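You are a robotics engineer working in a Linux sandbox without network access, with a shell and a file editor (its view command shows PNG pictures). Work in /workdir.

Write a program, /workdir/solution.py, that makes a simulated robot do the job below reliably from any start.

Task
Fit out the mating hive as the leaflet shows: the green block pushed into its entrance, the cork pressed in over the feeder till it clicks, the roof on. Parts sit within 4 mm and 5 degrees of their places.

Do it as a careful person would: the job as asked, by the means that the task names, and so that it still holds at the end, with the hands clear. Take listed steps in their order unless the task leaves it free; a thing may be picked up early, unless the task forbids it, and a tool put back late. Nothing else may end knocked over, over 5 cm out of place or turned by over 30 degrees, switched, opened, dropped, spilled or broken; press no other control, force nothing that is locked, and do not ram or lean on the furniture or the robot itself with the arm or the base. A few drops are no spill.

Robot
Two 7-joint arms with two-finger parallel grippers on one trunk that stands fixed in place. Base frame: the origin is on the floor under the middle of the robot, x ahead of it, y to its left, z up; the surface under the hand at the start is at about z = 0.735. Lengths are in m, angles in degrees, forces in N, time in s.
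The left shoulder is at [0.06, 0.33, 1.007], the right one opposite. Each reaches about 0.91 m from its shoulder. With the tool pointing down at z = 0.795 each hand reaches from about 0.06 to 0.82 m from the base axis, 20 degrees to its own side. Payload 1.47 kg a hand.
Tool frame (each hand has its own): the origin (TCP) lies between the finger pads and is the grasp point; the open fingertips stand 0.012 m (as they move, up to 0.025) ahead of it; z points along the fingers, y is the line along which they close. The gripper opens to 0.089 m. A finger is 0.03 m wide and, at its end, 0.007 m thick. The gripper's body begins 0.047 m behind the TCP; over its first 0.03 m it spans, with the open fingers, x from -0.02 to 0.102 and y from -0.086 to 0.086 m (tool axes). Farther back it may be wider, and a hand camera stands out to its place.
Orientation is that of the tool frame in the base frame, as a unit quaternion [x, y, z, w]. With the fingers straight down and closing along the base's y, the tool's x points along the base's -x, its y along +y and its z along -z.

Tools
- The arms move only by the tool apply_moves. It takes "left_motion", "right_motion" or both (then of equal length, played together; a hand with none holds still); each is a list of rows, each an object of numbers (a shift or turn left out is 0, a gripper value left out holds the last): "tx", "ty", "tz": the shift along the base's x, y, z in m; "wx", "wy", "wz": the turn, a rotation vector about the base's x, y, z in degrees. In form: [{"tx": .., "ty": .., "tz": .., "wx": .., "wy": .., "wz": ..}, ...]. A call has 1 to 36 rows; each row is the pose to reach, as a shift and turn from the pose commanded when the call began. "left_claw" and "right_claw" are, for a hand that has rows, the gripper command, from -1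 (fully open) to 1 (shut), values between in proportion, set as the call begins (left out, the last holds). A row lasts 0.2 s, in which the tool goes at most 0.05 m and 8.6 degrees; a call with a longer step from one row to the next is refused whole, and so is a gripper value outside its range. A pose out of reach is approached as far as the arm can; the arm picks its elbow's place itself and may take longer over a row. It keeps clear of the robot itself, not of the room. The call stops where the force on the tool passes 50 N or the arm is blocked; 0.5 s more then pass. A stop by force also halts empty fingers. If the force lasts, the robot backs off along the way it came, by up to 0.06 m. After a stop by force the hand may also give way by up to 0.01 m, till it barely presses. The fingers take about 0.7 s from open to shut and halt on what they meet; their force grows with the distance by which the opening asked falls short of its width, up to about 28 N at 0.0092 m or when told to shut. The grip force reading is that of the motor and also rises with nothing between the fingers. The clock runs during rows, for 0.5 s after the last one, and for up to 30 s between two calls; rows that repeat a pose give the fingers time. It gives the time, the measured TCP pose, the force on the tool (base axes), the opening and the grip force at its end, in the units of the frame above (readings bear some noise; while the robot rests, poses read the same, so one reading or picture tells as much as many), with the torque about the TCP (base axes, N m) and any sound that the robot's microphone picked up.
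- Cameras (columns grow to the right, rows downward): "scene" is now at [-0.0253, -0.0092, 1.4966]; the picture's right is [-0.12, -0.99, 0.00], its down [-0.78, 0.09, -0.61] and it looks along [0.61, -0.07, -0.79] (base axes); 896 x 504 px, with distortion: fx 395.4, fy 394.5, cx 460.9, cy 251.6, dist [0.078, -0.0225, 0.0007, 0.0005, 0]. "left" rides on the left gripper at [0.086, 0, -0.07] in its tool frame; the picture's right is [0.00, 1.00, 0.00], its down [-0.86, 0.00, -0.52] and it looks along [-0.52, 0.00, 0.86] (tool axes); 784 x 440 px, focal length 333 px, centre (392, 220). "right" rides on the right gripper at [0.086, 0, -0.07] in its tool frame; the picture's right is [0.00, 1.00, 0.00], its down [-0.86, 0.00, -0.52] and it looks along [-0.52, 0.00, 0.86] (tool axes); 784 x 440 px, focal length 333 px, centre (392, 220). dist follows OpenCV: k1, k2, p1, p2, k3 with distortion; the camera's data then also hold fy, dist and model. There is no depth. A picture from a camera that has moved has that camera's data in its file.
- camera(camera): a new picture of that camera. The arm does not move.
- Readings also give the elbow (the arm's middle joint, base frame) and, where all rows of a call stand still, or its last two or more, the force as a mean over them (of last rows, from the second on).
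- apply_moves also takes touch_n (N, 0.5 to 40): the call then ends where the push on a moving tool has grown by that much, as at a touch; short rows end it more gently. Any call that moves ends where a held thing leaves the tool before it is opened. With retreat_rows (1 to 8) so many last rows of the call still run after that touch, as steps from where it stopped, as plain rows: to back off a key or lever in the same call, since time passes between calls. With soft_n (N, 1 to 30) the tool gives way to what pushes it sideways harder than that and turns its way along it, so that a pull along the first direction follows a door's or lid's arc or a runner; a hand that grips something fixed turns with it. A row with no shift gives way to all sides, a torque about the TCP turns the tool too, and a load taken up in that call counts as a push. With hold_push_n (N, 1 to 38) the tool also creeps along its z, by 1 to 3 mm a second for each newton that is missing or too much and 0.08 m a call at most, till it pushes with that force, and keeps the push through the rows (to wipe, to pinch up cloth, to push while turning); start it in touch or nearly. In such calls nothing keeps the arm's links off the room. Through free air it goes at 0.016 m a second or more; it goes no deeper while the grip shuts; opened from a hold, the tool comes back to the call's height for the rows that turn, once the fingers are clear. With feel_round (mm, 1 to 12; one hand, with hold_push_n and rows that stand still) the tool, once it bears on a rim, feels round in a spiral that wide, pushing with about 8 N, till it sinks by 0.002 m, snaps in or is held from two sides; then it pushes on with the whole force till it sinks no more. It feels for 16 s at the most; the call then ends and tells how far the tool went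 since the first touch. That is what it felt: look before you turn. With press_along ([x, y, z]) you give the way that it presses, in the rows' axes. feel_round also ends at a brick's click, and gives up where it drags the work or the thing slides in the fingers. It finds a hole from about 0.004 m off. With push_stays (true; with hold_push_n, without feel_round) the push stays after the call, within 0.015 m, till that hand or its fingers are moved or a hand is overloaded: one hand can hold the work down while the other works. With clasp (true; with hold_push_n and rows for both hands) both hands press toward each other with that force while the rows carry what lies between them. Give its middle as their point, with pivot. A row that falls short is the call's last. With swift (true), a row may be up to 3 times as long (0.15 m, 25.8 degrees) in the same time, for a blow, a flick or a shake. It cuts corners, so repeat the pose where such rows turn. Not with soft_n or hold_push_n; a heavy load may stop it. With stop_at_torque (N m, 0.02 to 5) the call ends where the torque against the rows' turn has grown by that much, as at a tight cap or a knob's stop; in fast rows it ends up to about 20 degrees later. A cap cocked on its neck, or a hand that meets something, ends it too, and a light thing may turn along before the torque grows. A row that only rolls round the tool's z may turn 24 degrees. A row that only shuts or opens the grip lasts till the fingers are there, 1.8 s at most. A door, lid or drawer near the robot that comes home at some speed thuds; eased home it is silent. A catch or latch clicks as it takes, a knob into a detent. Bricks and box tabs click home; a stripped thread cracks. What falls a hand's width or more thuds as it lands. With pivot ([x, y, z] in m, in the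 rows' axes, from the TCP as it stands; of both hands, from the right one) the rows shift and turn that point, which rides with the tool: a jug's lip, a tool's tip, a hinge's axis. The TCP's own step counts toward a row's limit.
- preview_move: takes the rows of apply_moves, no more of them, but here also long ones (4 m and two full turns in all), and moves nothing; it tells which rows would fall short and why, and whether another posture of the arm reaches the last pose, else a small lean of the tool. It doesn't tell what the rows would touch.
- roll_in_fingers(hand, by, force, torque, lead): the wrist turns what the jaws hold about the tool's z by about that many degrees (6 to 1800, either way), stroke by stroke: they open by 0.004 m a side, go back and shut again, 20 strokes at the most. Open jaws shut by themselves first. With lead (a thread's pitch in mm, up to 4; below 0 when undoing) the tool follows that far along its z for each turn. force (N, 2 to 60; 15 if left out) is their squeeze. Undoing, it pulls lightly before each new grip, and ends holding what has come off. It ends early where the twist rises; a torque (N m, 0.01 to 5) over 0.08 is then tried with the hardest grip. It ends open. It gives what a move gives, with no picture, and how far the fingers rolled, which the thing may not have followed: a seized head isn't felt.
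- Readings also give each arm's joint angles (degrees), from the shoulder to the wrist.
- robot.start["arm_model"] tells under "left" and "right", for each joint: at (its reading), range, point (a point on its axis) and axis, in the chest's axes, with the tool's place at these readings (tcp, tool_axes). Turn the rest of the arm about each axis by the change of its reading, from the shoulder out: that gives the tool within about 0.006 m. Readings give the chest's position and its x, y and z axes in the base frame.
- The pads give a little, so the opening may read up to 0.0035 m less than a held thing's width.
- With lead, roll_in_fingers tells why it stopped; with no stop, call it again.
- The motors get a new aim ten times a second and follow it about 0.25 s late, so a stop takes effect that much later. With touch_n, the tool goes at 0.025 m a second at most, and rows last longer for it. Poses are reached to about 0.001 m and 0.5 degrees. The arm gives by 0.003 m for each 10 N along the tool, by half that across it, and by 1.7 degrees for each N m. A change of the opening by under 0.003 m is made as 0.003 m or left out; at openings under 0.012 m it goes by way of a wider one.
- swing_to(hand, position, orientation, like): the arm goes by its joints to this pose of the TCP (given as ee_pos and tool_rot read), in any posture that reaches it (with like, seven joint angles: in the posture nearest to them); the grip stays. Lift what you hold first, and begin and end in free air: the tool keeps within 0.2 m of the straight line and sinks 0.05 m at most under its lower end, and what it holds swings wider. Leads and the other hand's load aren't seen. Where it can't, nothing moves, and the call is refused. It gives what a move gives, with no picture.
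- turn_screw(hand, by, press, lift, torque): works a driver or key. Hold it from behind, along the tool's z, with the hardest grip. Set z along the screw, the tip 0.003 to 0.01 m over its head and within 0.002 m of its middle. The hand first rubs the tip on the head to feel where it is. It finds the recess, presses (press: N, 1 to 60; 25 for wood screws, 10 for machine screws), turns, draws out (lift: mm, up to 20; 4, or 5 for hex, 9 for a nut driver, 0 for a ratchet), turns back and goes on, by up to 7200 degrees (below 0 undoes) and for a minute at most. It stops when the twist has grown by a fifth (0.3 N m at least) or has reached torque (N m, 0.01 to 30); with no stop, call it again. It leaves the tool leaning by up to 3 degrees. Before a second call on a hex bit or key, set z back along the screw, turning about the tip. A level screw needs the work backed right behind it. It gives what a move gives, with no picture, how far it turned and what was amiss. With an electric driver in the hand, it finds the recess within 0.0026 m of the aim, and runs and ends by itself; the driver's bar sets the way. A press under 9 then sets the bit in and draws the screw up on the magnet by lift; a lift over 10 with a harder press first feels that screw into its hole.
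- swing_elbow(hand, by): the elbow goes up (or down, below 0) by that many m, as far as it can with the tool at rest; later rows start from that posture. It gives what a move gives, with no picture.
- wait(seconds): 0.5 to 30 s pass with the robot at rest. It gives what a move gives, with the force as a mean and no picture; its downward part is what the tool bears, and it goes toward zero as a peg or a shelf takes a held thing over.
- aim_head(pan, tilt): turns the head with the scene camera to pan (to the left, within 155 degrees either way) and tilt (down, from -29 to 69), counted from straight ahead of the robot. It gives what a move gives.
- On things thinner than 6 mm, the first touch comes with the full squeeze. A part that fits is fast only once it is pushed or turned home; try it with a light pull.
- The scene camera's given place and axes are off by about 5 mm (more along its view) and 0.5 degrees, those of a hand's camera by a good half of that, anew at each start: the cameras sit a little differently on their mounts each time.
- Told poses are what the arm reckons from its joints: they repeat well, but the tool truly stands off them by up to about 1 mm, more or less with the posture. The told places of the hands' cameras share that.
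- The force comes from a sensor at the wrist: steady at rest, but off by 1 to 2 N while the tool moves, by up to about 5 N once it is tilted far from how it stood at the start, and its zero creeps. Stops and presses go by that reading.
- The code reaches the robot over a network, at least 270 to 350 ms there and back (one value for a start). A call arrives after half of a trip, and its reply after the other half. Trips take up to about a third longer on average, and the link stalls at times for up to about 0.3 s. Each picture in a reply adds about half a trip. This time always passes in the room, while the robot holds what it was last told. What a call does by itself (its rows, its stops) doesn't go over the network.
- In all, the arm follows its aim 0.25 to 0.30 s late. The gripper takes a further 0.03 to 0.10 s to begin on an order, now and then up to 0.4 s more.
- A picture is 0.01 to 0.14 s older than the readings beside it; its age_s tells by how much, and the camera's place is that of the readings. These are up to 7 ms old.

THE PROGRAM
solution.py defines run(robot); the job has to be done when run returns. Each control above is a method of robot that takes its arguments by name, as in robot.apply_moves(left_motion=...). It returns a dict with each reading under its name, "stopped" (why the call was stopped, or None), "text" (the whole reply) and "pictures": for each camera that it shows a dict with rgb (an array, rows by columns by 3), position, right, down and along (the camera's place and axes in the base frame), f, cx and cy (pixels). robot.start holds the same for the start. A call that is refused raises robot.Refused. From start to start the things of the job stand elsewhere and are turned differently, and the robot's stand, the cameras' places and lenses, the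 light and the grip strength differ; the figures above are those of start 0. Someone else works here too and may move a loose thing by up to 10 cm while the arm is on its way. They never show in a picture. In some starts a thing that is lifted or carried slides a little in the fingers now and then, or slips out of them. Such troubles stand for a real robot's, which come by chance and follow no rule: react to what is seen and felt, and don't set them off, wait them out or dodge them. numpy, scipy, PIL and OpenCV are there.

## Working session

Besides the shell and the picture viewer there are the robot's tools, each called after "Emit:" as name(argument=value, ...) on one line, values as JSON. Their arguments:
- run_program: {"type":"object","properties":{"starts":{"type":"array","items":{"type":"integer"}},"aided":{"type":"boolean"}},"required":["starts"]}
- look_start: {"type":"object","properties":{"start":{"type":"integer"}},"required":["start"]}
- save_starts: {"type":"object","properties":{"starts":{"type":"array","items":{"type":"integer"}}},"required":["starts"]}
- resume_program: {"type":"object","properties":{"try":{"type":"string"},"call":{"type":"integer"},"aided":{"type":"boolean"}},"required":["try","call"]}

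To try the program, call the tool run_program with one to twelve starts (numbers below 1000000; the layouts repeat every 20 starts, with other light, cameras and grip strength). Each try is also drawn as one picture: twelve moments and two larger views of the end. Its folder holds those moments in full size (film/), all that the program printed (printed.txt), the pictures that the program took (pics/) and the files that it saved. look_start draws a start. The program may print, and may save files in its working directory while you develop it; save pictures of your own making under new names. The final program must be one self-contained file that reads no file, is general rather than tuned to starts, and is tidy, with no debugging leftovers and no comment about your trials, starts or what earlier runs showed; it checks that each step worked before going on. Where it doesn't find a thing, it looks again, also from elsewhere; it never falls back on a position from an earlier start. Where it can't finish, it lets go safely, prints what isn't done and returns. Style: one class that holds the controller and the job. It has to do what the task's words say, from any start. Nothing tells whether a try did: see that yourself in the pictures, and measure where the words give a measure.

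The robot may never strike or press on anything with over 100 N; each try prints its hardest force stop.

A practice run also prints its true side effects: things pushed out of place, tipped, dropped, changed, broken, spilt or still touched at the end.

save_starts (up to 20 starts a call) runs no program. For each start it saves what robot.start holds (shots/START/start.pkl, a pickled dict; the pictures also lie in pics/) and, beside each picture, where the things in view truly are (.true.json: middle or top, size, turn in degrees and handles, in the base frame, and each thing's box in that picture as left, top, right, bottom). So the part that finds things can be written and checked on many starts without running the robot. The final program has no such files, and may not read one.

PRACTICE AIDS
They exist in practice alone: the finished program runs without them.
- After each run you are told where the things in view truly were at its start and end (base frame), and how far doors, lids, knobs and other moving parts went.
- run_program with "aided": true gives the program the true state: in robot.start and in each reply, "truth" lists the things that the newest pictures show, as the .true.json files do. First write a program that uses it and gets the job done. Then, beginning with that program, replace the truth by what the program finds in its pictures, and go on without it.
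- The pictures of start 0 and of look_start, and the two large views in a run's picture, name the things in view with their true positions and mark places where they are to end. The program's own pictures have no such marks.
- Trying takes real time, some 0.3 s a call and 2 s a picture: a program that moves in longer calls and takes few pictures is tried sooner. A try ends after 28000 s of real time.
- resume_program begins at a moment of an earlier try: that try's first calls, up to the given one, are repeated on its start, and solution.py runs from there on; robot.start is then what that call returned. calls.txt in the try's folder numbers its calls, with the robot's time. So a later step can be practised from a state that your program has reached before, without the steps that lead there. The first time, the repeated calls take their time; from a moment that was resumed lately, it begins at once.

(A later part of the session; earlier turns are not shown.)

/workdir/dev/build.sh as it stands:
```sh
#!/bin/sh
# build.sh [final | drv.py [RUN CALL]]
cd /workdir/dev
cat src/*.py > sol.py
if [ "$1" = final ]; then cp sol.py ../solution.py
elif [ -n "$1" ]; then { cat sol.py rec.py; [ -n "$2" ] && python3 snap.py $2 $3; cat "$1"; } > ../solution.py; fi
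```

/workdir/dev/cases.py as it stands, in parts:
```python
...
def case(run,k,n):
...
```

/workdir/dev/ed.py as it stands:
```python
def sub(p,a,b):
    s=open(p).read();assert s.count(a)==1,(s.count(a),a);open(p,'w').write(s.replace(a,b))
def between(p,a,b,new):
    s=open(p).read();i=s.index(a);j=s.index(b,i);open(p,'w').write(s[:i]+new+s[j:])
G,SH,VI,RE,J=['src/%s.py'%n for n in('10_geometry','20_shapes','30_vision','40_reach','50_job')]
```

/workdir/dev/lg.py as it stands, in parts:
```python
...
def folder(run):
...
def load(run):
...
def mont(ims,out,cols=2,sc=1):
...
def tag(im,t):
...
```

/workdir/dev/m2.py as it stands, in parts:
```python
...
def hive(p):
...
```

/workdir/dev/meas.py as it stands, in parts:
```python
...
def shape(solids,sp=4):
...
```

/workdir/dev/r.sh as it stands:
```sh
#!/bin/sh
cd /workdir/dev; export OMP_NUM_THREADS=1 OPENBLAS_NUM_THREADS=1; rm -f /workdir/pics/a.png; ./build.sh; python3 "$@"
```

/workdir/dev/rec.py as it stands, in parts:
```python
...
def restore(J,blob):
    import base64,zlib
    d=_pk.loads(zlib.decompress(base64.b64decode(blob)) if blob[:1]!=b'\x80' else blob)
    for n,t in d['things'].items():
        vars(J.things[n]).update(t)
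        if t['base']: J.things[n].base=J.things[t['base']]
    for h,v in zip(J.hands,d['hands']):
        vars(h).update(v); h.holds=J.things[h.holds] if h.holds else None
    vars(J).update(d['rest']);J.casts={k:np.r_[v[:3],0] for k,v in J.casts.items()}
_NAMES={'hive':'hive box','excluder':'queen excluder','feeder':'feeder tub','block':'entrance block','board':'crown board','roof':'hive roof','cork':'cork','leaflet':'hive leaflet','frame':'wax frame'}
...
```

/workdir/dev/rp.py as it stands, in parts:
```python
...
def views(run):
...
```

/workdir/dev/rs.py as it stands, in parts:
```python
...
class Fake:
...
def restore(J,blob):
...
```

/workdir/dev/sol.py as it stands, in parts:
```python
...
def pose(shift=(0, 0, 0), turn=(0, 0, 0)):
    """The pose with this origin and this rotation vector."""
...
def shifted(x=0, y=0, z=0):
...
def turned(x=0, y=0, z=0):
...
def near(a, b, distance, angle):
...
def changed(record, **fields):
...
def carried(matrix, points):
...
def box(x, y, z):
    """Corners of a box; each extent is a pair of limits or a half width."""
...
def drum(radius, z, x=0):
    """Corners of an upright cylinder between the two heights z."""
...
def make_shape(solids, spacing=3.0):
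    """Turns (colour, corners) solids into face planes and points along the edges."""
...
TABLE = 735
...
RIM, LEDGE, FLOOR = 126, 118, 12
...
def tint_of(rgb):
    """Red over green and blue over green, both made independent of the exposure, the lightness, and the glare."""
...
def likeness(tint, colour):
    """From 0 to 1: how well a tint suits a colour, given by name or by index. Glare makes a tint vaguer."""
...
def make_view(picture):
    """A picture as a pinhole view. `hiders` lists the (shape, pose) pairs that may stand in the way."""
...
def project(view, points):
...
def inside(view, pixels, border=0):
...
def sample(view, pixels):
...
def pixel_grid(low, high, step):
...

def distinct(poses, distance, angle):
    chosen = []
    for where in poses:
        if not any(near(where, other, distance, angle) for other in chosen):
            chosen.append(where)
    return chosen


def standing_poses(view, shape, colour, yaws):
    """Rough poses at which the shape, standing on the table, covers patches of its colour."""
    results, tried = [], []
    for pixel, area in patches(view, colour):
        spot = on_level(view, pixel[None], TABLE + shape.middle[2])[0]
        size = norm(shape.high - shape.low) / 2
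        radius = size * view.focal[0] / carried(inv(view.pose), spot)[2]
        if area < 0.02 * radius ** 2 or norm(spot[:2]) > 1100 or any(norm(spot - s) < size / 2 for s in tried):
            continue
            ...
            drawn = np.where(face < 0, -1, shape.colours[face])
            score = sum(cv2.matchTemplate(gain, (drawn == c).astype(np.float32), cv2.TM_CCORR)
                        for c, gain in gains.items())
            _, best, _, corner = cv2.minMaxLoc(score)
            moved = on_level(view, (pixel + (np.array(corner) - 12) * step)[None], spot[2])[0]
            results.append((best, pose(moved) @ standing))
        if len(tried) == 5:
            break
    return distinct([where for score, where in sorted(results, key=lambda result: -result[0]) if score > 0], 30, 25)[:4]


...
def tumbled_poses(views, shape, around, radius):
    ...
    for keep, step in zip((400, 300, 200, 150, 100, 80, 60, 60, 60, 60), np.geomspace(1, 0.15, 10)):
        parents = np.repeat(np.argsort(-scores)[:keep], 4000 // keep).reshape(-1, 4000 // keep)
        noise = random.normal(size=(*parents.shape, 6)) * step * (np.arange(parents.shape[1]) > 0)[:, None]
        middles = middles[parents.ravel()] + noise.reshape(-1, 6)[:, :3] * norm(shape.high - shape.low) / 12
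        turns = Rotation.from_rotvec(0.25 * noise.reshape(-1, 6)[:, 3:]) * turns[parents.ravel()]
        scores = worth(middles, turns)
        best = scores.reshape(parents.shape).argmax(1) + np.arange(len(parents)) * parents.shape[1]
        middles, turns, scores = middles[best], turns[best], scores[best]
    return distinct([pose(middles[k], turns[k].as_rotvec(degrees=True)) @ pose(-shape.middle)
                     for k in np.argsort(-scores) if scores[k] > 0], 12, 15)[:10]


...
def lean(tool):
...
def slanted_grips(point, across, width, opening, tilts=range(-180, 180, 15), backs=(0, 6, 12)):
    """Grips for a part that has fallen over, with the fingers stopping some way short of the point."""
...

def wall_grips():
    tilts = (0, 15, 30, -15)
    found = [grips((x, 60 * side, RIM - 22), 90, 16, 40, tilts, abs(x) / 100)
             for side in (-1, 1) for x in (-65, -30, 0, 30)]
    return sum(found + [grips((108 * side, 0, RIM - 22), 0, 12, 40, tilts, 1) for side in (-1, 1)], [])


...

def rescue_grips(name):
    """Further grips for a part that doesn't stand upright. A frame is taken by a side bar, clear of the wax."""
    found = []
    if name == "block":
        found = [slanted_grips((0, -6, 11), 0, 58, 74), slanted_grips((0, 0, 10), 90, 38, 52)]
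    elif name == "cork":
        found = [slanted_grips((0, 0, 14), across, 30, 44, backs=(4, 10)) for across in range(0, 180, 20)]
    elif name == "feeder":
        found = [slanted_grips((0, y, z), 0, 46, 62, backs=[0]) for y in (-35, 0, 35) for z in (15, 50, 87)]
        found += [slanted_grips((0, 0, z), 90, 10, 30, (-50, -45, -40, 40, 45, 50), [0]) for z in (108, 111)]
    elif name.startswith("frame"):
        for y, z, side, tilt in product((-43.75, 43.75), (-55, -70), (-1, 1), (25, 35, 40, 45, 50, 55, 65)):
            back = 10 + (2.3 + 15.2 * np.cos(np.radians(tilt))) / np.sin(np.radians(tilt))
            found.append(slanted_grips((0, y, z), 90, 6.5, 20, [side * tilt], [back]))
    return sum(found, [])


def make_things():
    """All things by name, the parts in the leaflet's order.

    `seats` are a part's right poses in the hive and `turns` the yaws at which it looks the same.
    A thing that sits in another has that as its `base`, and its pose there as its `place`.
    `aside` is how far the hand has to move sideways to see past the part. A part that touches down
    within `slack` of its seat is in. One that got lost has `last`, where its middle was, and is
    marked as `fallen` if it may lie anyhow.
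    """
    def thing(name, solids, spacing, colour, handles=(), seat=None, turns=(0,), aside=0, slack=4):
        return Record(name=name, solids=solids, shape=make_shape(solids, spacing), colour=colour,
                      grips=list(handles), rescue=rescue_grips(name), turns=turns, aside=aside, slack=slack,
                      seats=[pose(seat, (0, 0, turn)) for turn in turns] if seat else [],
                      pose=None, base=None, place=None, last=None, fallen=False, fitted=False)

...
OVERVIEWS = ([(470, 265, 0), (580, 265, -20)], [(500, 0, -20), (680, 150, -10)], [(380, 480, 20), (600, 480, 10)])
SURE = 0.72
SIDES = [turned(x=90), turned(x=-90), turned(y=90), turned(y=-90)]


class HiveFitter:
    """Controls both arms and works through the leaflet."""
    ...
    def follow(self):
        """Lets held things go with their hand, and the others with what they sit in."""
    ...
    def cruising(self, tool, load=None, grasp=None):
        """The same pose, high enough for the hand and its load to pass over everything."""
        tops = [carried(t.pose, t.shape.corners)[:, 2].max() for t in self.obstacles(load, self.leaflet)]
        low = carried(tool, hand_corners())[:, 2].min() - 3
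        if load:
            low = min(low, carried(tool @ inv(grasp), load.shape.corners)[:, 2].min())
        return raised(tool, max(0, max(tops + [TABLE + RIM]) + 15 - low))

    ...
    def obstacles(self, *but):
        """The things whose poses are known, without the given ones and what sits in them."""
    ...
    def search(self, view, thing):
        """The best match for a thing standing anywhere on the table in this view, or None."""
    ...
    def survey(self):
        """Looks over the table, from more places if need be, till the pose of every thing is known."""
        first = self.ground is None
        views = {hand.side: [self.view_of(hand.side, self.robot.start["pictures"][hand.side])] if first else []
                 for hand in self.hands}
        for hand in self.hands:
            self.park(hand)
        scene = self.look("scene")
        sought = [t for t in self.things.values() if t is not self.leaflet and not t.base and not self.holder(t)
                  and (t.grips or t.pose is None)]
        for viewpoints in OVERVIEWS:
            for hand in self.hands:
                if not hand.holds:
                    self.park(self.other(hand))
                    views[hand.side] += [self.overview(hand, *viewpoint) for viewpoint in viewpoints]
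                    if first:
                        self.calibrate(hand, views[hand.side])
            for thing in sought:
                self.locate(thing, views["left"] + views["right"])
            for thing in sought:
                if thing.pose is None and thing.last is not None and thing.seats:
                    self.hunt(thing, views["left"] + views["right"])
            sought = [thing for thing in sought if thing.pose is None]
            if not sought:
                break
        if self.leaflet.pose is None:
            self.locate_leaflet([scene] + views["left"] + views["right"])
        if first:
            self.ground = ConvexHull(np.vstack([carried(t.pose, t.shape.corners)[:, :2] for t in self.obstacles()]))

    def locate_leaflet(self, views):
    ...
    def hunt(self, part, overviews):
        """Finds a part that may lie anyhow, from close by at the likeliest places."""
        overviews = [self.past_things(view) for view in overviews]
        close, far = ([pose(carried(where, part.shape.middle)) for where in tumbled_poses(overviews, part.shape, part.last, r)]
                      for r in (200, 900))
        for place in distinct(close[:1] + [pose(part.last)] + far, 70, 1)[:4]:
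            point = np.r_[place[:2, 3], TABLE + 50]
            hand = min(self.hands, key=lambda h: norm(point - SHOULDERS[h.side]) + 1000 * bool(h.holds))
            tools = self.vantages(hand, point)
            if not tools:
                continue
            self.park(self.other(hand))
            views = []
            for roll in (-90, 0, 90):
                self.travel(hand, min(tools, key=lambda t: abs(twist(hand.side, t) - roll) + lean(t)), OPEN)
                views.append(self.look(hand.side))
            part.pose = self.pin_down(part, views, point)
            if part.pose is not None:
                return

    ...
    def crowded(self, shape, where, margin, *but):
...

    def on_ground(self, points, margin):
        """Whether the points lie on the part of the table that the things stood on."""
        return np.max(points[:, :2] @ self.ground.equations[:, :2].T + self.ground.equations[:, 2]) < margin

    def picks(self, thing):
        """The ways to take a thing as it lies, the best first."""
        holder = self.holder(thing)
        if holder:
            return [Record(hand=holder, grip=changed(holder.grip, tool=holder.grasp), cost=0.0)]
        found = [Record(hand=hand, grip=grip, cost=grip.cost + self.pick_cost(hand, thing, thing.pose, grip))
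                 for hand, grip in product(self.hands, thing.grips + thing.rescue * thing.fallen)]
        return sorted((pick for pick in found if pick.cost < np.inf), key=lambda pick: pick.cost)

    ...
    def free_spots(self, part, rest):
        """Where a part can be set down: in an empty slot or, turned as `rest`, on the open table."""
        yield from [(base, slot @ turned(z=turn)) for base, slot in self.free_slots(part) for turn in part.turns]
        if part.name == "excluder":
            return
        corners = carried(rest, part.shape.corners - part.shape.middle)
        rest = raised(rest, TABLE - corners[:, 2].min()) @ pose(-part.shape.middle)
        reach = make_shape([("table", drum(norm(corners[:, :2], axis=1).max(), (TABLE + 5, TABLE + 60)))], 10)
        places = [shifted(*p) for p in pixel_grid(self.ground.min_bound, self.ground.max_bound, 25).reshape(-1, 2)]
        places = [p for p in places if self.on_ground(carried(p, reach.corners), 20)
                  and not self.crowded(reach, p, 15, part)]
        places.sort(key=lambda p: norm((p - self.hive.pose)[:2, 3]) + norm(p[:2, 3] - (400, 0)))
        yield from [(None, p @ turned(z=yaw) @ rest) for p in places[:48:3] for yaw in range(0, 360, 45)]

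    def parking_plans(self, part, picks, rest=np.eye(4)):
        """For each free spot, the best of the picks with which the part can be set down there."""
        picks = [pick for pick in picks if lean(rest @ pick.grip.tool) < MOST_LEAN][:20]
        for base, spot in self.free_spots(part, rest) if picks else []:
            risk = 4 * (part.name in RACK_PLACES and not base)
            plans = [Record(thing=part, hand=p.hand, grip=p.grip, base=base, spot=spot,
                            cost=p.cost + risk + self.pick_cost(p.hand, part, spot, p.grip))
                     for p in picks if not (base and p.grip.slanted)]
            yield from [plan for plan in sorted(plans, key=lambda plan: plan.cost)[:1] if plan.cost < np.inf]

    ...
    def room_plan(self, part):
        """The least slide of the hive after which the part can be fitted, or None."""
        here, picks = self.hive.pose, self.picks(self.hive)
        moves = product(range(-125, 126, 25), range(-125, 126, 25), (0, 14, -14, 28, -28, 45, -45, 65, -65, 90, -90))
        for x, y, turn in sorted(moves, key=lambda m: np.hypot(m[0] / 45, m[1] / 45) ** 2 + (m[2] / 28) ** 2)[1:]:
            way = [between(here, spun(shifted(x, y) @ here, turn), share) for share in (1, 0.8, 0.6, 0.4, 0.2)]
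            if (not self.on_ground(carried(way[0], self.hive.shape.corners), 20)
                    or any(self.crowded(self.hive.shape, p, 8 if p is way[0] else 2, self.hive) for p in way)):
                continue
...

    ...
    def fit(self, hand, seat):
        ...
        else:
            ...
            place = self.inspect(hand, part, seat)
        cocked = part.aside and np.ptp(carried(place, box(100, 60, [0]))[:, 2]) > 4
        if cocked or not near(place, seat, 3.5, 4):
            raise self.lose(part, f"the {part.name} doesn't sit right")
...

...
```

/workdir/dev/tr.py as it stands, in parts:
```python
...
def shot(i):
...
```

View /workdir/pics/a.png

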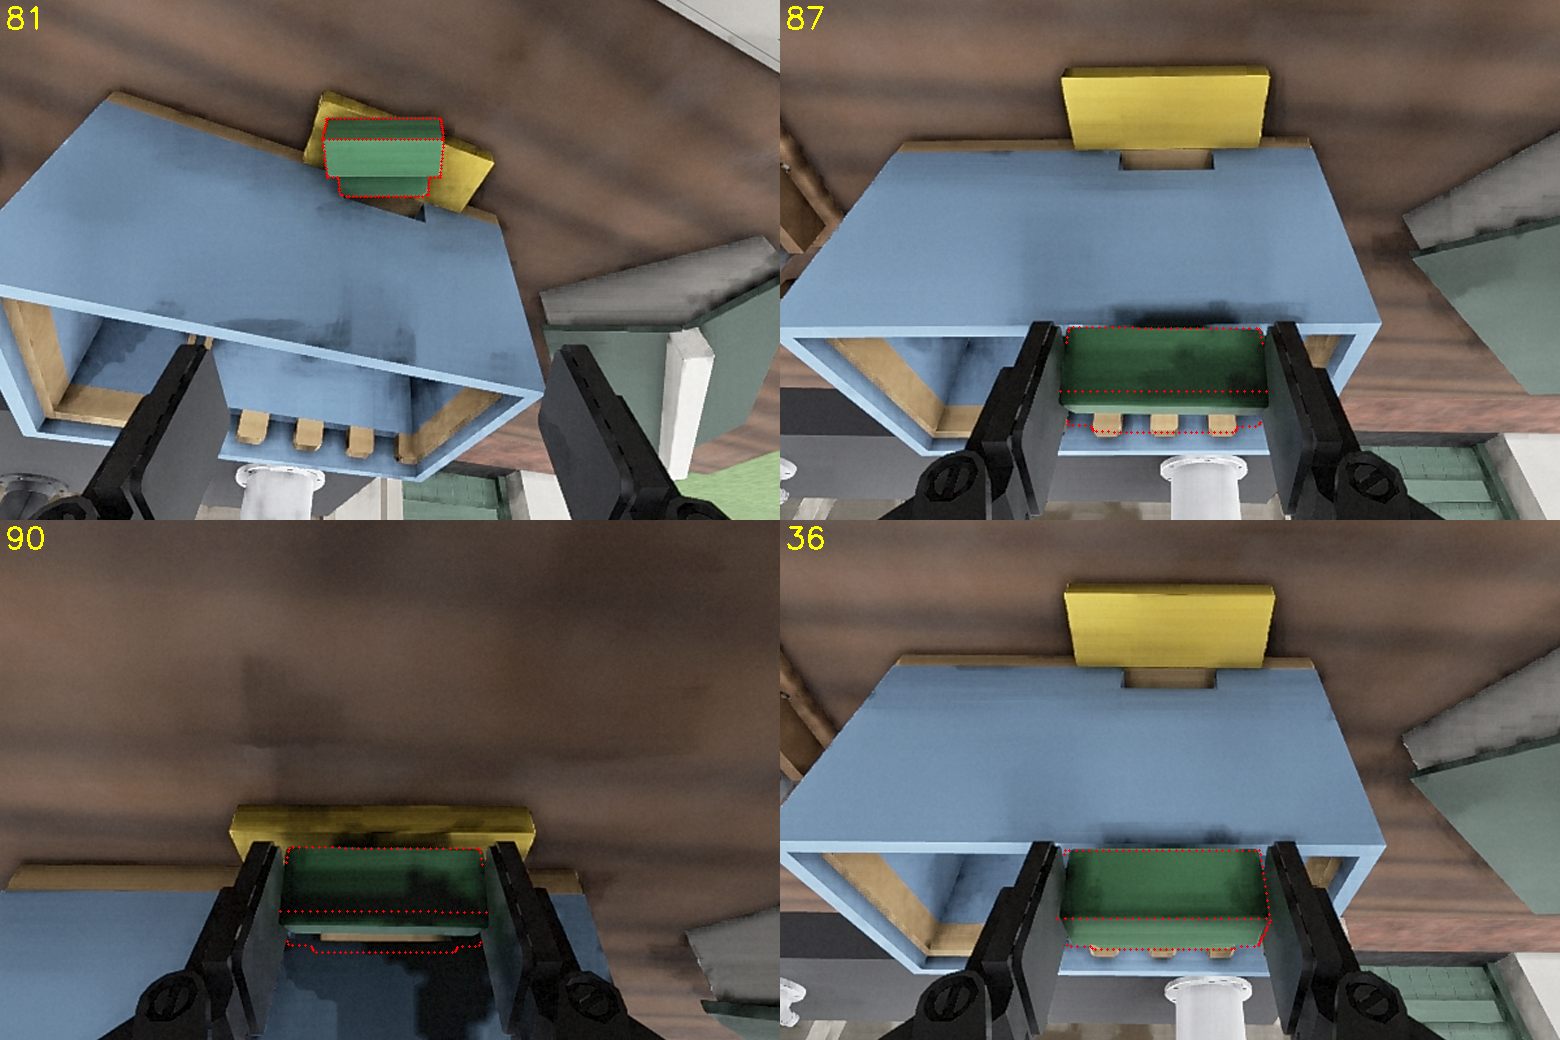

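```bash
cd /workdir/dev; cp -r src src_v26; cat > e.py <<'E'
from ed import *
# lost things may stand on top of others
sub(J,'''        """The same pose, high enough for the hand and its load to pass over everything."""
        tops = [carried(t.pose, t.shape.corners)[:, 2].max() for t in self.obstacles(load, self.leaflet)]
''','''        """The same pose, high enough for the hand and its load to pass over everything, even a lost thing."""
        tops = [carried(t.pose, t.shape.corners)[:, 2].max() for t in self.obstacles(load, self.leaflet)]
        tops += [TABLE + RIM + np.ptp(t.shape.corners[:, 2]) for t in self.things.values()
                 if t.pose is None and t.last is not None]
''')
sub(J,'''        cocked = part.aside and np.ptp(carried(place, box(100, 60, [0]))[:, 2]) > 4
''','''        place[2, 3] = max(place[2, 3], seat[2, 3])
        cocked = part.aside and np.ptp(carried(place, box(100, 60, [0]))[:, 2]) > 4
''')
sub(RE,'''def wall_grips():
    tilts = (0, 15, 30, -15)
    found = [grips((x, 60 * side, RIM - 22), 90, 16, 40, tilts, abs(x) / 100)
             for side in (-1, 1) for x in (-65, -30, 0, 30)]
''','''def wall_grips():
    """Grips on the hive's walls, and on its rim alone for when it is full."""
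    tilts, places = (0, 15, 30, -15), list(product((-65, -30, 0, 30), (-1, 1)))
    found = [grips((x, 60 * side, RIM - 22), 90, 16, 40, tilts, abs(x) / 100) for x, side in places]
    found += [grips((x, 64.5 * side, RIM + 4), 90, 7, 24, cost=3 + abs(x) / 100) for x, side in places]
''')
between(RE,'def rescue_grips','def make_things','''def bar_grips(point, along, width):
    """Grips on one of a frame's bars, which runs along the given axis. They come from a face and stop short of the wax."""
    found = []
    for side, tilt in product((-1, 1), (25, 35, 40, 45, 50, 55, 65, 90, 115, 130, 135, 140)):
        back = 10 + (2.3 + 15.2 * abs(np.cos(np.radians(tilt)))) / np.sin(np.radians(tilt))
        found += slanted_grips((0, 0, 0), 90, width, width + 14, [side * tilt], [back])
    return [changed(grip, tool=pose(point, (90 * (along == "y"), 0, 0)) @ grip.tool) for grip in found]


def edge_grips(shape, width):
    """Grips on the two faces of a frame or the excluder, from all round."""
    rim = [(0, y, z) for y in (-40, 0, 40) for z in shape.middle[2] + np.array((-41, 0, 41))]
    return [grip for point in rim for grip in slanted_grips(point, 0, width, width + 16, backs=[0])
            if grip.tool[:3, 2] @ (shape.middle - point) > 25]


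def rescue_grips(name, shape):
    """Further grips for a part that doesn't stand upright."""
    found = []
    if name == "block":
        found = [slanted_grips((0, -6, 11), 0, 58, 74), slanted_grips((0, 0, 10), 90, 38, 52)]
    elif name == "cork":
        found = [slanted_grips((0, 0, 14), across, 30, 44, backs=(4, 10)) for across in range(0, 180, 20)]
    elif name == "feeder":
        found = [slanted_grips((0, y, z), 0, 46, 62, backs=[0]) for y in (-35, 0, 35) for z in (15, 50, 87)]
        found += [slanted_grips((0, 0, z), 90, 10, 30, (-50, -45, -40, 40, 45, 50), [0]) for z in (108, 111)]
    elif name == "excluder":
        found = [edge_grips(shape, 4)]
    elif name.startswith("frame"):
        found = [bar_grips((0, y, z), "z", 6.5) for y in (-43.75, 43.75) for z in (-40, -55, -70)]
        found += [bar_grips((0, 0, -7), "y", 14), bar_grips((0, 0, -93.5), "y", 5), edge_grips(shape, 15)]
    return sum(found, [])


''')
sub(RE,'''        return Record(name=name, solids=solids, shape=make_shape(solids, spacing), colour=colour,
                      grips=list(handles), rescue=rescue_grips(name), turns=turns, aside=aside, slack=slack,
''','''        shape = make_shape(solids, spacing)
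        return Record(name=name, solids=solids, shape=shape, colour=colour,
                      grips=list(handles), rescue=rescue_grips(name, shape), turns=turns, aside=aside, slack=slack,
''')
E
python3 e.py; ./r.sh cases.py; cat > x.py <<'E'
from cases import *
J,t=case('20.31',189,'frame 3');picks=J.picks(t);print(len(t.rescue))
for p in picks[:30]: print(p.hand.side,'%.1f lean %.0f -> upright %.0f'%(p.cost,lean(t.pose@p.grip.tool),lean(p.grip.tool)),p.grip.width,p.grip.tool[:3,3])
print(len(list(J.free_spots(t,np.eye(4)))))
mont([top(J)],'a.png',1)
E
./r.sh x.py
```

```text
20.31 189 frame 3 116 picks frame 3 left lean 90 slant 90 1s
21.21 597 frame 4 37 picks NONE 13s
18.9 191 frame 2 46 picks frame 2 right lean 75 slant 90 1s
18.17 530 frame 1 84 picks frame 1 right lean 90 slant 90 1s
18.17 537 frame 3 117 picks frame 3 right lean 50 slant 0 2s
18.17 611 frame 4 86 picks frame 4 right lean 90 slant 90 1s
21.23 161 excluder 2 picks NONE 7s
18.13 71 excluder 35 picks excluder right lean 30 seat 0s
18.17 127 excluder 0 picks NONE 16s
18.19 118 excluder 0 picks NONE 6s
20.21 169 excluder 0 picks NONE 5s
18.9 471 roof 0 picks NONE 9s
512
right 5.7 lean 19 -> upright 90 14 [26.77 -0.   -7.  ]
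left 5.9 lean 19 -> upright 90 6.5 [ 26.51 -43.75 -55.  ]
left 5.9 lean 19 -> upright 90 6.5 [ 26.51 -43.75 -70.  ]
right 6.0 lean 19 -> upright 90 6.5 [ 26.51 -43.75 -40.  ]
right 6.0 lean 19 -> upright 90 6.5 [ 26.51 -43.75 -55.  ]
right 6.0 lean 19 -> upright 90 6.5 [ 26.51 -43.75 -70.  ]
right 6.0 lean 19 -> upright 90 6.5 [ 26.51 -43.75 -70.  ]
right 6.0 lean 19 -> upright 90 6.5 [ 26.51 -43.75 -55.  ]
right 6.0 lean 19 -> upright 90 6.5 [ 26.51 -43.75 -40.  ]
left 6.0 lean 19 -> upright 90 6.5 [ 26.51 -43.75 -40.  ]
right 6.1 lean 19 -> upright 90 5 [ 26.43  -0.   -93.5 ]
left 6.1 lean 19 -> upright 90 5 [ 26.43  -0.   -93.5 ]
left 6.2 lean 19 -> upright 90 5 [ 26.43   0.   -93.5 ]
left 6.4 lean 19 -> upright 90 14 [26.77 -0.   -7.  ]
right 6.5 lean 40 -> upright 90 14 [30.9  14.41 -7.  ]
left 6.5 lean 40 -> upright 90 14 [30.9  14.41 -7.  ]
left 6.6 lean 19 -> upright 90 14 [26.77  0.   -7.  ]
left 6.6 lean 40 -> upright 90 14 [30.9  14.41 -7.  ]
left 6.7 lean 17 -> upright 115 6.5 [ 30.66  43.75 -69.3 ]
left 6.7 lean 17 -> upright 115 6.5 [ 30.66 -43.75 -54.3 ]
left 6.7 lean 17 -> upright 115 6.5 [ 30.66 -43.75 -69.3 ]
right 6.7 lean 41 -> upright 65 6.5 [ 30.66  43.75 -25.7 ]
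right 6.7 lean 41 -> upright 65 6.5 [ 30.66  43.75 -40.7 ]
right 6.7 lean 17 -> upright 115 6.5 [ 30.66 -43.75 -54.3 ]
right 6.7 lean 17 -> upright 115 6.5 [ 30.66  43.75 -69.3 ]
right 6.7 lean 17 -> upright 115 6.5 [ 30.66 -43.75 -69.3 ]
right 6.7 lean 17 -> upright 115 6.5 [ 30.66 -43.75 -69.3 ]
right 6.7 lean 17 -> upright 115 6.5 [ 30.66  43.75 -69.3 ]
right 6.7 lean 17 -> upright 115 6.5 [ 30.66 -43.75 -54.3 ]
right 6.7 lean 41 -> upright 65 6.5 [ 30.66  43.75 -40.7 ]
26
```

```bash
cd /workdir/dev; cat > x.py <<'E'
from rs import *
ims=[]
for run in ['26.%d'%k for k in range(40,52)]:
    L=pickle.load(open(folder(run)+'/log.pkl','rb'))[:16];S=pickle.load(open(folder(run)+'/snaps.pkl','rb'))
    J=HiveFitter(Fake(shot(0)[0]));restore(J,S[14]);J.follow()
    g=pixel_grid((100,-900),(950,700),4);P=np.concatenate([g,np.full(g.shape[:2]+(1,),TABLE)],-1)
    best=np.zeros(g.shape[:2]);img=np.zeros(g.shape[:2]+(3,))
    for n,kw,o in L[1:15]:
        for c,p in o['pictures'].items():
            if c=='scene': continue
            v=make_view(dict(p,rgb=cv2.imdecode(p['rgb'],1)));v.pose=v.told@J.hands[c=='right'].mount
            px=project(v,carried(inv(v.pose),P));rgb=sample(v,px);l=likeness(tint_of(rgb)-J.casts[c],'table')*inside(v,px)+1e-3*inside(v,px)
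            m=l>best;best[m]=l[m];img[m]=rgb[m]
    im=img.clip(0,255).astype(np.uint8);im[best>0.5,1]=170
    cv2.polylines(im,[((J.ground.points[J.ground.vertices]-(100,-900))/4).astype(np.int32)],True,(255,255,0))
    ims.append(tag(im.transpose(1,0,2)[::-1,::-1],run))
mont(ims,'a.png',3,1.25)
E
./r.sh x.py
```

```text
(no output)
```

View /workdir/pics/a.png

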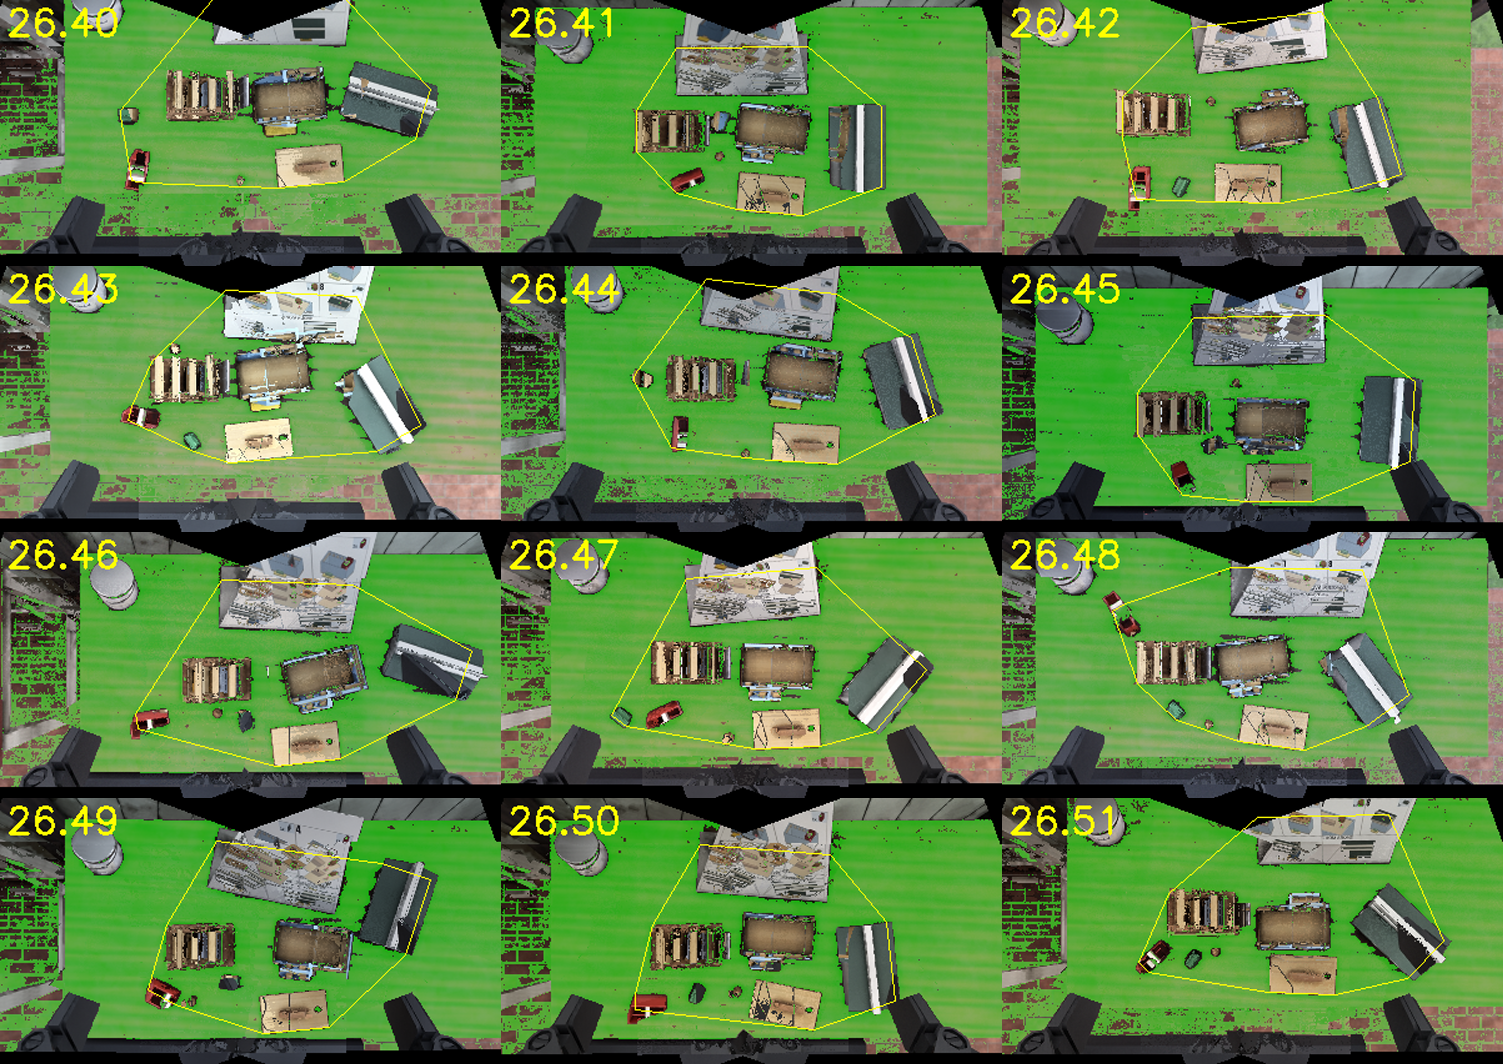

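```bash
cd /workdir/dev; cat t3.py; cat > e.py <<'E'
from ed import *
sub(J,'''            self.ground = ConvexHull(np.vstack([carried(t.pose, t.shape.corners)[:, :2] for t in self.obstacles()]))
''','''            self.chart_ground(views["left"] + views["right"])

    def chart_ground(self, views):
        """Maps where things may be set down: among the things and on the bare wood beside them."""
        corners = np.vstack([carried(t.pose, t.shape.corners)[:, :2] for t in self.obstacles()])
        sides = ConvexHull(corners).equations
        among = np.max(CELLS[..., :2] @ sides[:, :2].T + sides[:, 2], axis=-1) < 20
        pixels = [project(view, carried(inv(view.pose), CELLS)) for view in views]
        wood = np.max([likeness(tint_of(sample(view, p)) - view.cast, "table") * inside(view, p)
                       for view, p in zip(views, pixels)], axis=0)
        beside = (cv2.blur(wood, (3, 3)) > 0.75) & (np.abs(CELLS[..., 0] - corners[:, 0].min() - 150) < 150)
        self.ground = 10 * cv2.distanceTransform((among | beside).astype(np.uint8), cv2.DIST_L2, 5)
''')
between(J,'    def on_ground','    def picks','''    def on_ground(self, points):
        """Whether all the points lie over the charted ground."""
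        cells = np.clip(np.round((points - CELLS[0, 0])[:, 1::-1] / 10), 0, np.array(self.ground.shape) - 1)
        return self.ground[tuple(cells.astype(int).T)].all()

''')
between(J,'        reach = make_shape([("table"','    def parking_plans','''        radius = norm(corners[:, :2], axis=1).max()
        reach = make_shape([("table", drum(radius, (TABLE + 5, TABLE + 60)))], 10)
        cells = CELLS[::2, ::2][self.ground[::2, ::2] > radius + 5, :2]
        cells = cells[np.argsort(norm(cells - self.hive.pose[:2, 3], axis=1) + norm(cells - (400, 0), axis=1))]
        places = (shifted(*cell) for cell in cells if not self.crowded(reach, shifted(*cell), 15, part))
        for place in islice(distinct(places, 45, 1), 20):
            yield from [(None, place @ turned(z=yaw) @ rest) for yaw in range(0, 360, 45)]

''')
sub(J,"self.on_ground(carried(way[0], self.hive.shape.corners), 20)","self.on_ground(carried(way[0], self.hive.shape.corners))")
sub(J,"SURE = 0.72\n","SURE = 0.72\nCELLS = np.pad(pixel_grid((100, -900), (900, 700), 10), ((0, 0), (0, 0), (0, 1)), constant_values=TABLE)\n")
between(VI,'def distinct','def standing_poses','''def distinct(poses, distance, angle):
    """Those of the poses that aren't near an earlier one."""
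    chosen = []
    for where in poses:
        if not any(near(where, other, distance, angle) for other in chosen):
            chosen.append(where)
            yield where


''')
sub(VI,'''    return distinct([where for score, where in sorted(results, key=lambda result: -result[0]) if score > 0], 30, 25)[:4]
''','''    ranked = [where for score, where in sorted(results, key=lambda result: -result[0]) if score > 0]
    return list(distinct(ranked, 30, 25))[:4]
''')
sub(VI,'''    return distinct([pose(middles[k], turns[k].as_rotvec(degrees=True)) @ pose(-shape.middle)
                     for k in np.argsort(-scores) if scores[k] > 0], 12, 15)[:10]
''','''    ranked = [pose(middles[k], turns[k].as_rotvec(degrees=True)) @ pose(-shape.middle)
              for k in np.argsort(-scores) if scores[k] > 0]
    return list(distinct(ranked, 12, 15))[:10]
''')
sub(J,"for place in distinct(close[:1] + [pose(part.last)] + far, 70, 1)[:4]:","for place in islice(distinct(close[:1] + [pose(part.last)] + far, 70, 1), 4):")
E
python3 e.py
```

```text
from tr import *
import time,sys
class Fake:
    def __init__(s,d): s.start=d
def job(i):
    d,P=shot(i);J=HiveFitter(Fake(d))
    LF=json.load(open('leaf.json'))
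    if str(i) in LF: P.update(truthposes([LF[str(i)]]))
    if 'leaflet' not in P: P['leaflet']=pose((P['rack'][0,3]+235,-150,735),(0,0,-90))
    for k,T in P.items():
        if k[:5] not in('frame','exclu'):J.things[k].pose=T
    J.follow()
    J.ground=ConvexHull(np.vstack([carried(t.pose,t.shape.corners)[:,:2] for t in J.obstacles()]))
    return J
def sim(J):
    line='';t0=time.time()
    for p in J.parts:
        if p.name=='frame 1':J.order_notches()
        for k in range(5):
            try: pl=J.plan(p)
            except Setback as e: line+=p.name+' NONE | ';break
            if pl.thing is J.hive:
                D=pl.spot-J.hive.pose;line+=f'[hive {pl.hand.side[0].upper()} {D[0,3]:.0f},{D[1,3]:.0f},{yaw_of(inv(J.hive.pose)@pl.spot):.0f}] ';J.put(J.hive,pl.spot);continue
            line+=p.name[:2]+p.name[-1]+f' {pl.hand.side[0].upper()}{"*" if pl.spot is not None else ""}{lean(pl.grip.tool):.0f} {pl.cost:.1f}| '
            if pl.spot is None:break
            p.base=pl.base;p.pose=pl.spot;p.place=pl.base and inv(pl.base.pose)@pl.spot
        p.base,p.place=J.hive,p.seats[0];J.follow()
    return line+'%.0fs'%(time.time()-t0)
if __name__=='__main__':
  for i in map(int,sys.argv[1:]): print(i,sim(job(i)),flush=True)
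```

```bash
cd /workdir/dev; cat > og.txt <<'E'
def old_ground(H):
    if not isinstance(H,ConvexHull): return H
    among=np.max(CELLS[...,:2]@H.equations[:,:2].T+H.equations[:,2],axis=-1)<20
    beside=(np.abs(CELLS[...,0]-H.min_bound[0]-150)<150)&(CELLS[...,1]<H.max_bound[1]+180)&(CELLS[...,1]>H.min_bound[1]-60)
    return 10*cv2.distanceTransform((among|beside).astype(np.uint8),cv2.DIST_L2,5)
E
cat og.txt >> tr.py; cat og.txt >> rec.py; sed -i "s/for k,v in J.casts.items()}$/for k,v in J.casts.items()};J.ground=old_ground(J.ground)/" rs.py rec.py
sed -i 's/J.ground=ConvexHull(\(.*\))$/J.ground=old_ground(ConvexHull(\1))/' t3.py
sed -i 's/    cv2.polylines(im,\[px(J.ground.points.*/    for q in px(CELLS[J.ground>0]): im[q[1]%im.shape[0],q[0]%im.shape[1]]=(0,150,0)/' top.py
./r.sh cases.py;  cat > x.py <<'E'
from cases import *
ims=[]
for c in (('21.21',597,'frame 4'),('21.23',161,'excluder')):
  J,t=case(*c);picks=J.picks(t);print(len(t.rescue),len(list(J.free_spots(t,np.eye(4)))))
  for p in picks[:40]: print(p.hand.side,'%.1f lean %.0f -> upright %.0f'%(p.cost,lean(t.pose@p.grip.tool),lean(p.grip.tool)),[int(lean(r@p.grip.tool)) for r in SIDES],p.grip.width,p.grip.tool[:3,3])
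  ims+=[side(J,carried(t.pose,t.shape.middle),a,30,tool=(t.pose@picks[0].grip.tool,picks[0].grip.opening)) for a in (0,100,250)]
mont(ims,'a.png',3)
E
./r.sh x.py
```

```text
20.31 189 frame 3 116 picks frame 3 left lean 90 slant 90 1s
21.21 597 frame 4 37 picks frame 4 right lean 115 slant 90 2s
18.9 191 frame 2 46 picks frame 2 right lean 75 slant 90 1s
18.17 530 frame 1 84 picks frame 1 left lean 90 slant 90 1s
18.17 537 frame 3 117 picks frame 3 right lean 50 slant 0 2s
18.17 611 frame 4 86 picks frame 4 right lean 90 slant 90 1s
21.23 161 excluder 2 picks NONE 7s
18.13 71 excluder 35 picks excluder right lean 30 seat 0s
18.17 127 excluder 0 picks NONE 16s
18.19 118 excluder 0 picks NONE 6s
20.21 169 excluder 0 picks NONE 5s
18.9 471 roof 0 picks NONE 9s
512 114
left 6.2 lean 8 -> upright 115 [90, 90, 155, 24] 6.5 [ 30.66  43.75 -54.3 ]
left 6.2 lean 8 -> upright 115 [90, 90, 155, 24] 6.5 [ 30.66  43.75 -69.3 ]
right 6.2 lean 8 -> upright 115 [90, 90, 155, 24] 6.5 [ 30.66  43.75 -54.3 ]
right 6.2 lean 8 -> upright 115 [90, 90, 155, 24] 6.5 [ 30.66  43.75 -69.3 ]
left 6.9 lean 21 -> upright 130 [90, 90, 140, 40] 6.5 [ 30.62  43.75 -65.69]
left 6.9 lean 21 -> upright 130 [90, 90, 140, 40] 6.5 [ 30.62  43.75 -80.69]
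right 6.9 lean 21 -> upright 130 [90, 90, 140, 40] 6.5 [ 30.62  43.75 -65.69]
right 6.9 lean 21 -> upright 130 [90, 90, 140, 40] 6.5 [ 30.62  43.75 -80.69]
right 7.0 lean 8 -> upright 115 [90, 89, 155, 24] 6.5 [ 30.66  43.75 -69.3 ]
right 7.0 lean 8 -> upright 115 [90, 89, 155, 24] 6.5 [ 30.66  43.75 -54.3 ]
left 7.1 lean 26 -> upright 135 [90, 90, 135, 44] 6.5 [ 30.17  43.75 -70.17]
left 7.1 lean 26 -> upright 135 [90, 90, 135, 44] 6.5 [ 30.17  43.75 -85.17]
right 7.1 lean 26 -> upright 135 [90, 90, 135, 44] 6.5 [ 30.17  43.75 -70.17]
right 7.1 lean 26 -> upright 135 [90, 90, 135, 44] 6.5 [ 30.17  43.75 -85.17]
left 7.3 lean 8 -> upright 115 [90, 89, 155, 24] 6.5 [ 30.66  43.75 -69.3 ]
left 7.3 lean 8 -> upright 115 [90, 89, 155, 24] 6.5 [ 30.66  43.75 -54.3 ]
right 7.4 lean 36 -> upright 90 [65, 114, 155, 24] 5 [ 30.59  14.26 -93.5 ]
left 7.4 lean 27 -> upright 90 [115, 65, 154, 25] 5 [ 30.59 -14.26 -93.5 ]
left 7.5 lean 31 -> upright 140 [90, 90, 130, 49] 6.5 [ 29.51  43.75 -75.16]
right 7.5 lean 31 -> upright 140 [90, 90, 130, 49] 6.5 [ 29.51  43.75 -75.16]
left 7.5 lean 31 -> upright 140 [90, 90, 130, 49] 6.5 [ 29.51  43.75 -90.16]
right 7.5 lean 31 -> upright 140 [90, 90, 130, 49] 6.5 [ 29.51  43.75 -90.16]
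right 7.6 lean 21 -> upright 130 [90, 89, 139, 40] 6.5 [ 30.62  43.75 -80.69]
right 7.7 lean 21 -> upright 130 [90, 89, 139, 40] 6.5 [ 30.62  43.75 -65.69]
right 7.9 lean 26 -> upright 135 [90, 90, 135, 45] 6.5 [ 30.17  43.75 -85.17]
left 7.9 lean 21 -> upright 130 [90, 89, 139, 40] 6.5 [ 30.62  43.75 -80.69]
right 7.9 lean 26 -> upright 135 [90, 90, 135, 45] 6.5 [ 30.17  43.75 -70.17]
left 7.9 lean 21 -> upright 130 [90, 89, 139, 40] 6.5 [ 30.62  43.75 -65.69]
left 8.2 lean 26 -> upright 135 [90, 90, 135, 45] 6.5 [ 30.17  43.75 -85.17]
left 8.2 lean 26 -> upright 135 [90, 90, 135, 45] 6.5 [ 30.17  43.75 -70.17]
right 8.2 lean 31 -> upright 140 [90, 90, 130, 50] 6.5 [ 29.51  43.75 -90.16]
right 8.3 lean 31 -> upright 140 [90, 90, 130, 50] 6.5 [ 29.51  43.75 -75.16]
right 8.4 lean 20 -> upright 90 [90, 89, 180, 0] 6.5 [ 26.51  43.75 -70.  ]
left 8.5 lean 31 -> upright 140 [90, 90, 130, 50] 6.5 [ 29.51  43.75 -90.16]
left 8.5 lean 31 -> upright 140 [90, 90, 130, 50] 6.5 [ 29.51  43.75 -75.16]
right 9.6 lean 20 -> upright 90 [90, 89, 180, 0] 5 [ 26.43  -0.   -93.5 ]
right 10.0 lean 20 -> upright 90 [89, 90, 180, 0] 5 [ 26.43   0.   -93.5 ]
128 4
right 6.2 lean 8 -> upright 90 [0, 180, 90, 89] 4 [  0.    54.07 -10.5 ]
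right 7.5 lean 8 -> upright 90 [0, 180, 89, 90] 4 [ -0.    54.07 -10.5 ]
```

View /workdir/pics/a.png

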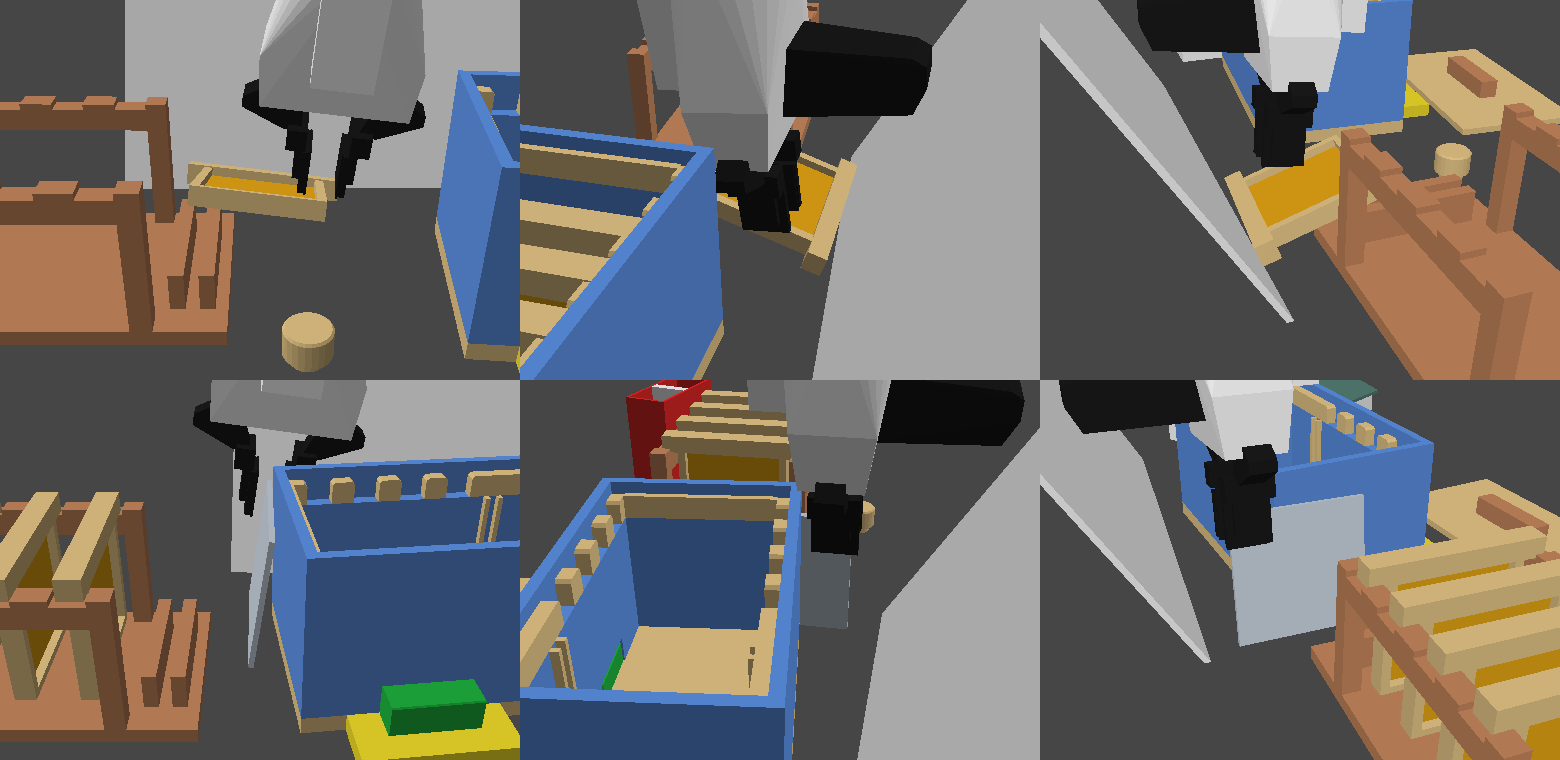

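```bash
cd /workdir/dev; grep -h "let go at \[-3[3-7]" ../runs/02[016]_*/dev.txt ../runs/017_*/dev.txt | awk '{print $8}' | sort -n | tr '\n' ' '; echo; for z in "board 11[4-9]|12[0-9]"; do :; done; python3 - <<'E'
import glob,re,collections
D=collections.defaultdict(list)
for f in sorted(glob.glob('/workdir/runs/026_*/dev.txt')):
    cur=None
    for l in open(f):
        m=re.search(r'PLAN (.*?) : (.*?) (left|right)',l)
        if m: cur=None if ' to ' in l else m.group(2)[:5]
        m=re.search(r'let go at \[(\S+) (\S+) (\S+)',l)
        if m and cur: D[cur].append(float(m.group(3)))
for k,v in D.items(): print(k,sorted(v))
E
```

```text
9.8 10.2 10.3 10.5 11.1 11.4 11.6 12.0 12.1 12.1 12.5 12.5 12.6 12.6 12.6 13.0 13.1 13.1 13.1 13.1 13.2 13.2 13.2 13.3 13.3 13.7 13.7 13.7 13.8 13.8 14.1 14.3 15.0 15.6 16.0 19.5 
block [10.3, 10.5, 11.4, 12.5, 12.6, 12.6, 13.1, 13.2, 13.3, 13.7, 14.1, 19.5]
exclu [112.5, 113.2, 113.9, 114.0, 114.2, 114.4, 114.5, 114.6, 114.6, 114.7, 114.9, 115.8]
feede [10.2, 10.7, 10.8, 10.8, 10.9, 11.0, 11.2, 11.4, 11.4, 11.4, 11.6, 11.6]
frame [114.4, 114.6, 114.8, 115.0, 115.2, 115.2, 115.3, 115.4, 115.4, 115.5, 115.5, 115.5, 115.5, 115.5, 115.6, 115.7, 115.7, 115.7, 115.8, 115.8, 115.9, 115.9, 115.9, 116.0, 116.1, 116.1, 116.2, 116.2, 116.5, 116.5, 116.6, 117.3, 117.3, 117.6, 117.8, 117.9, 118.0, 118.1, 118.1, 118.1, 118.4, 118.9, 118.9, 119.3]
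board [115.8, 116.9, 117.3, 117.3, 117.4, 117.6, 117.7, 117.9, 118.0, 118.2]
cork [117.8, 118.3, 118.5, 118.6, 118.8, 118.9, 119.1, 119.3, 119.4, 119.6]
roof [110.2, 110.8, 111.3, 111.4, 111.5, 112.2, 112.2, 112.2, 112.4, 113.4, 117.5]
```

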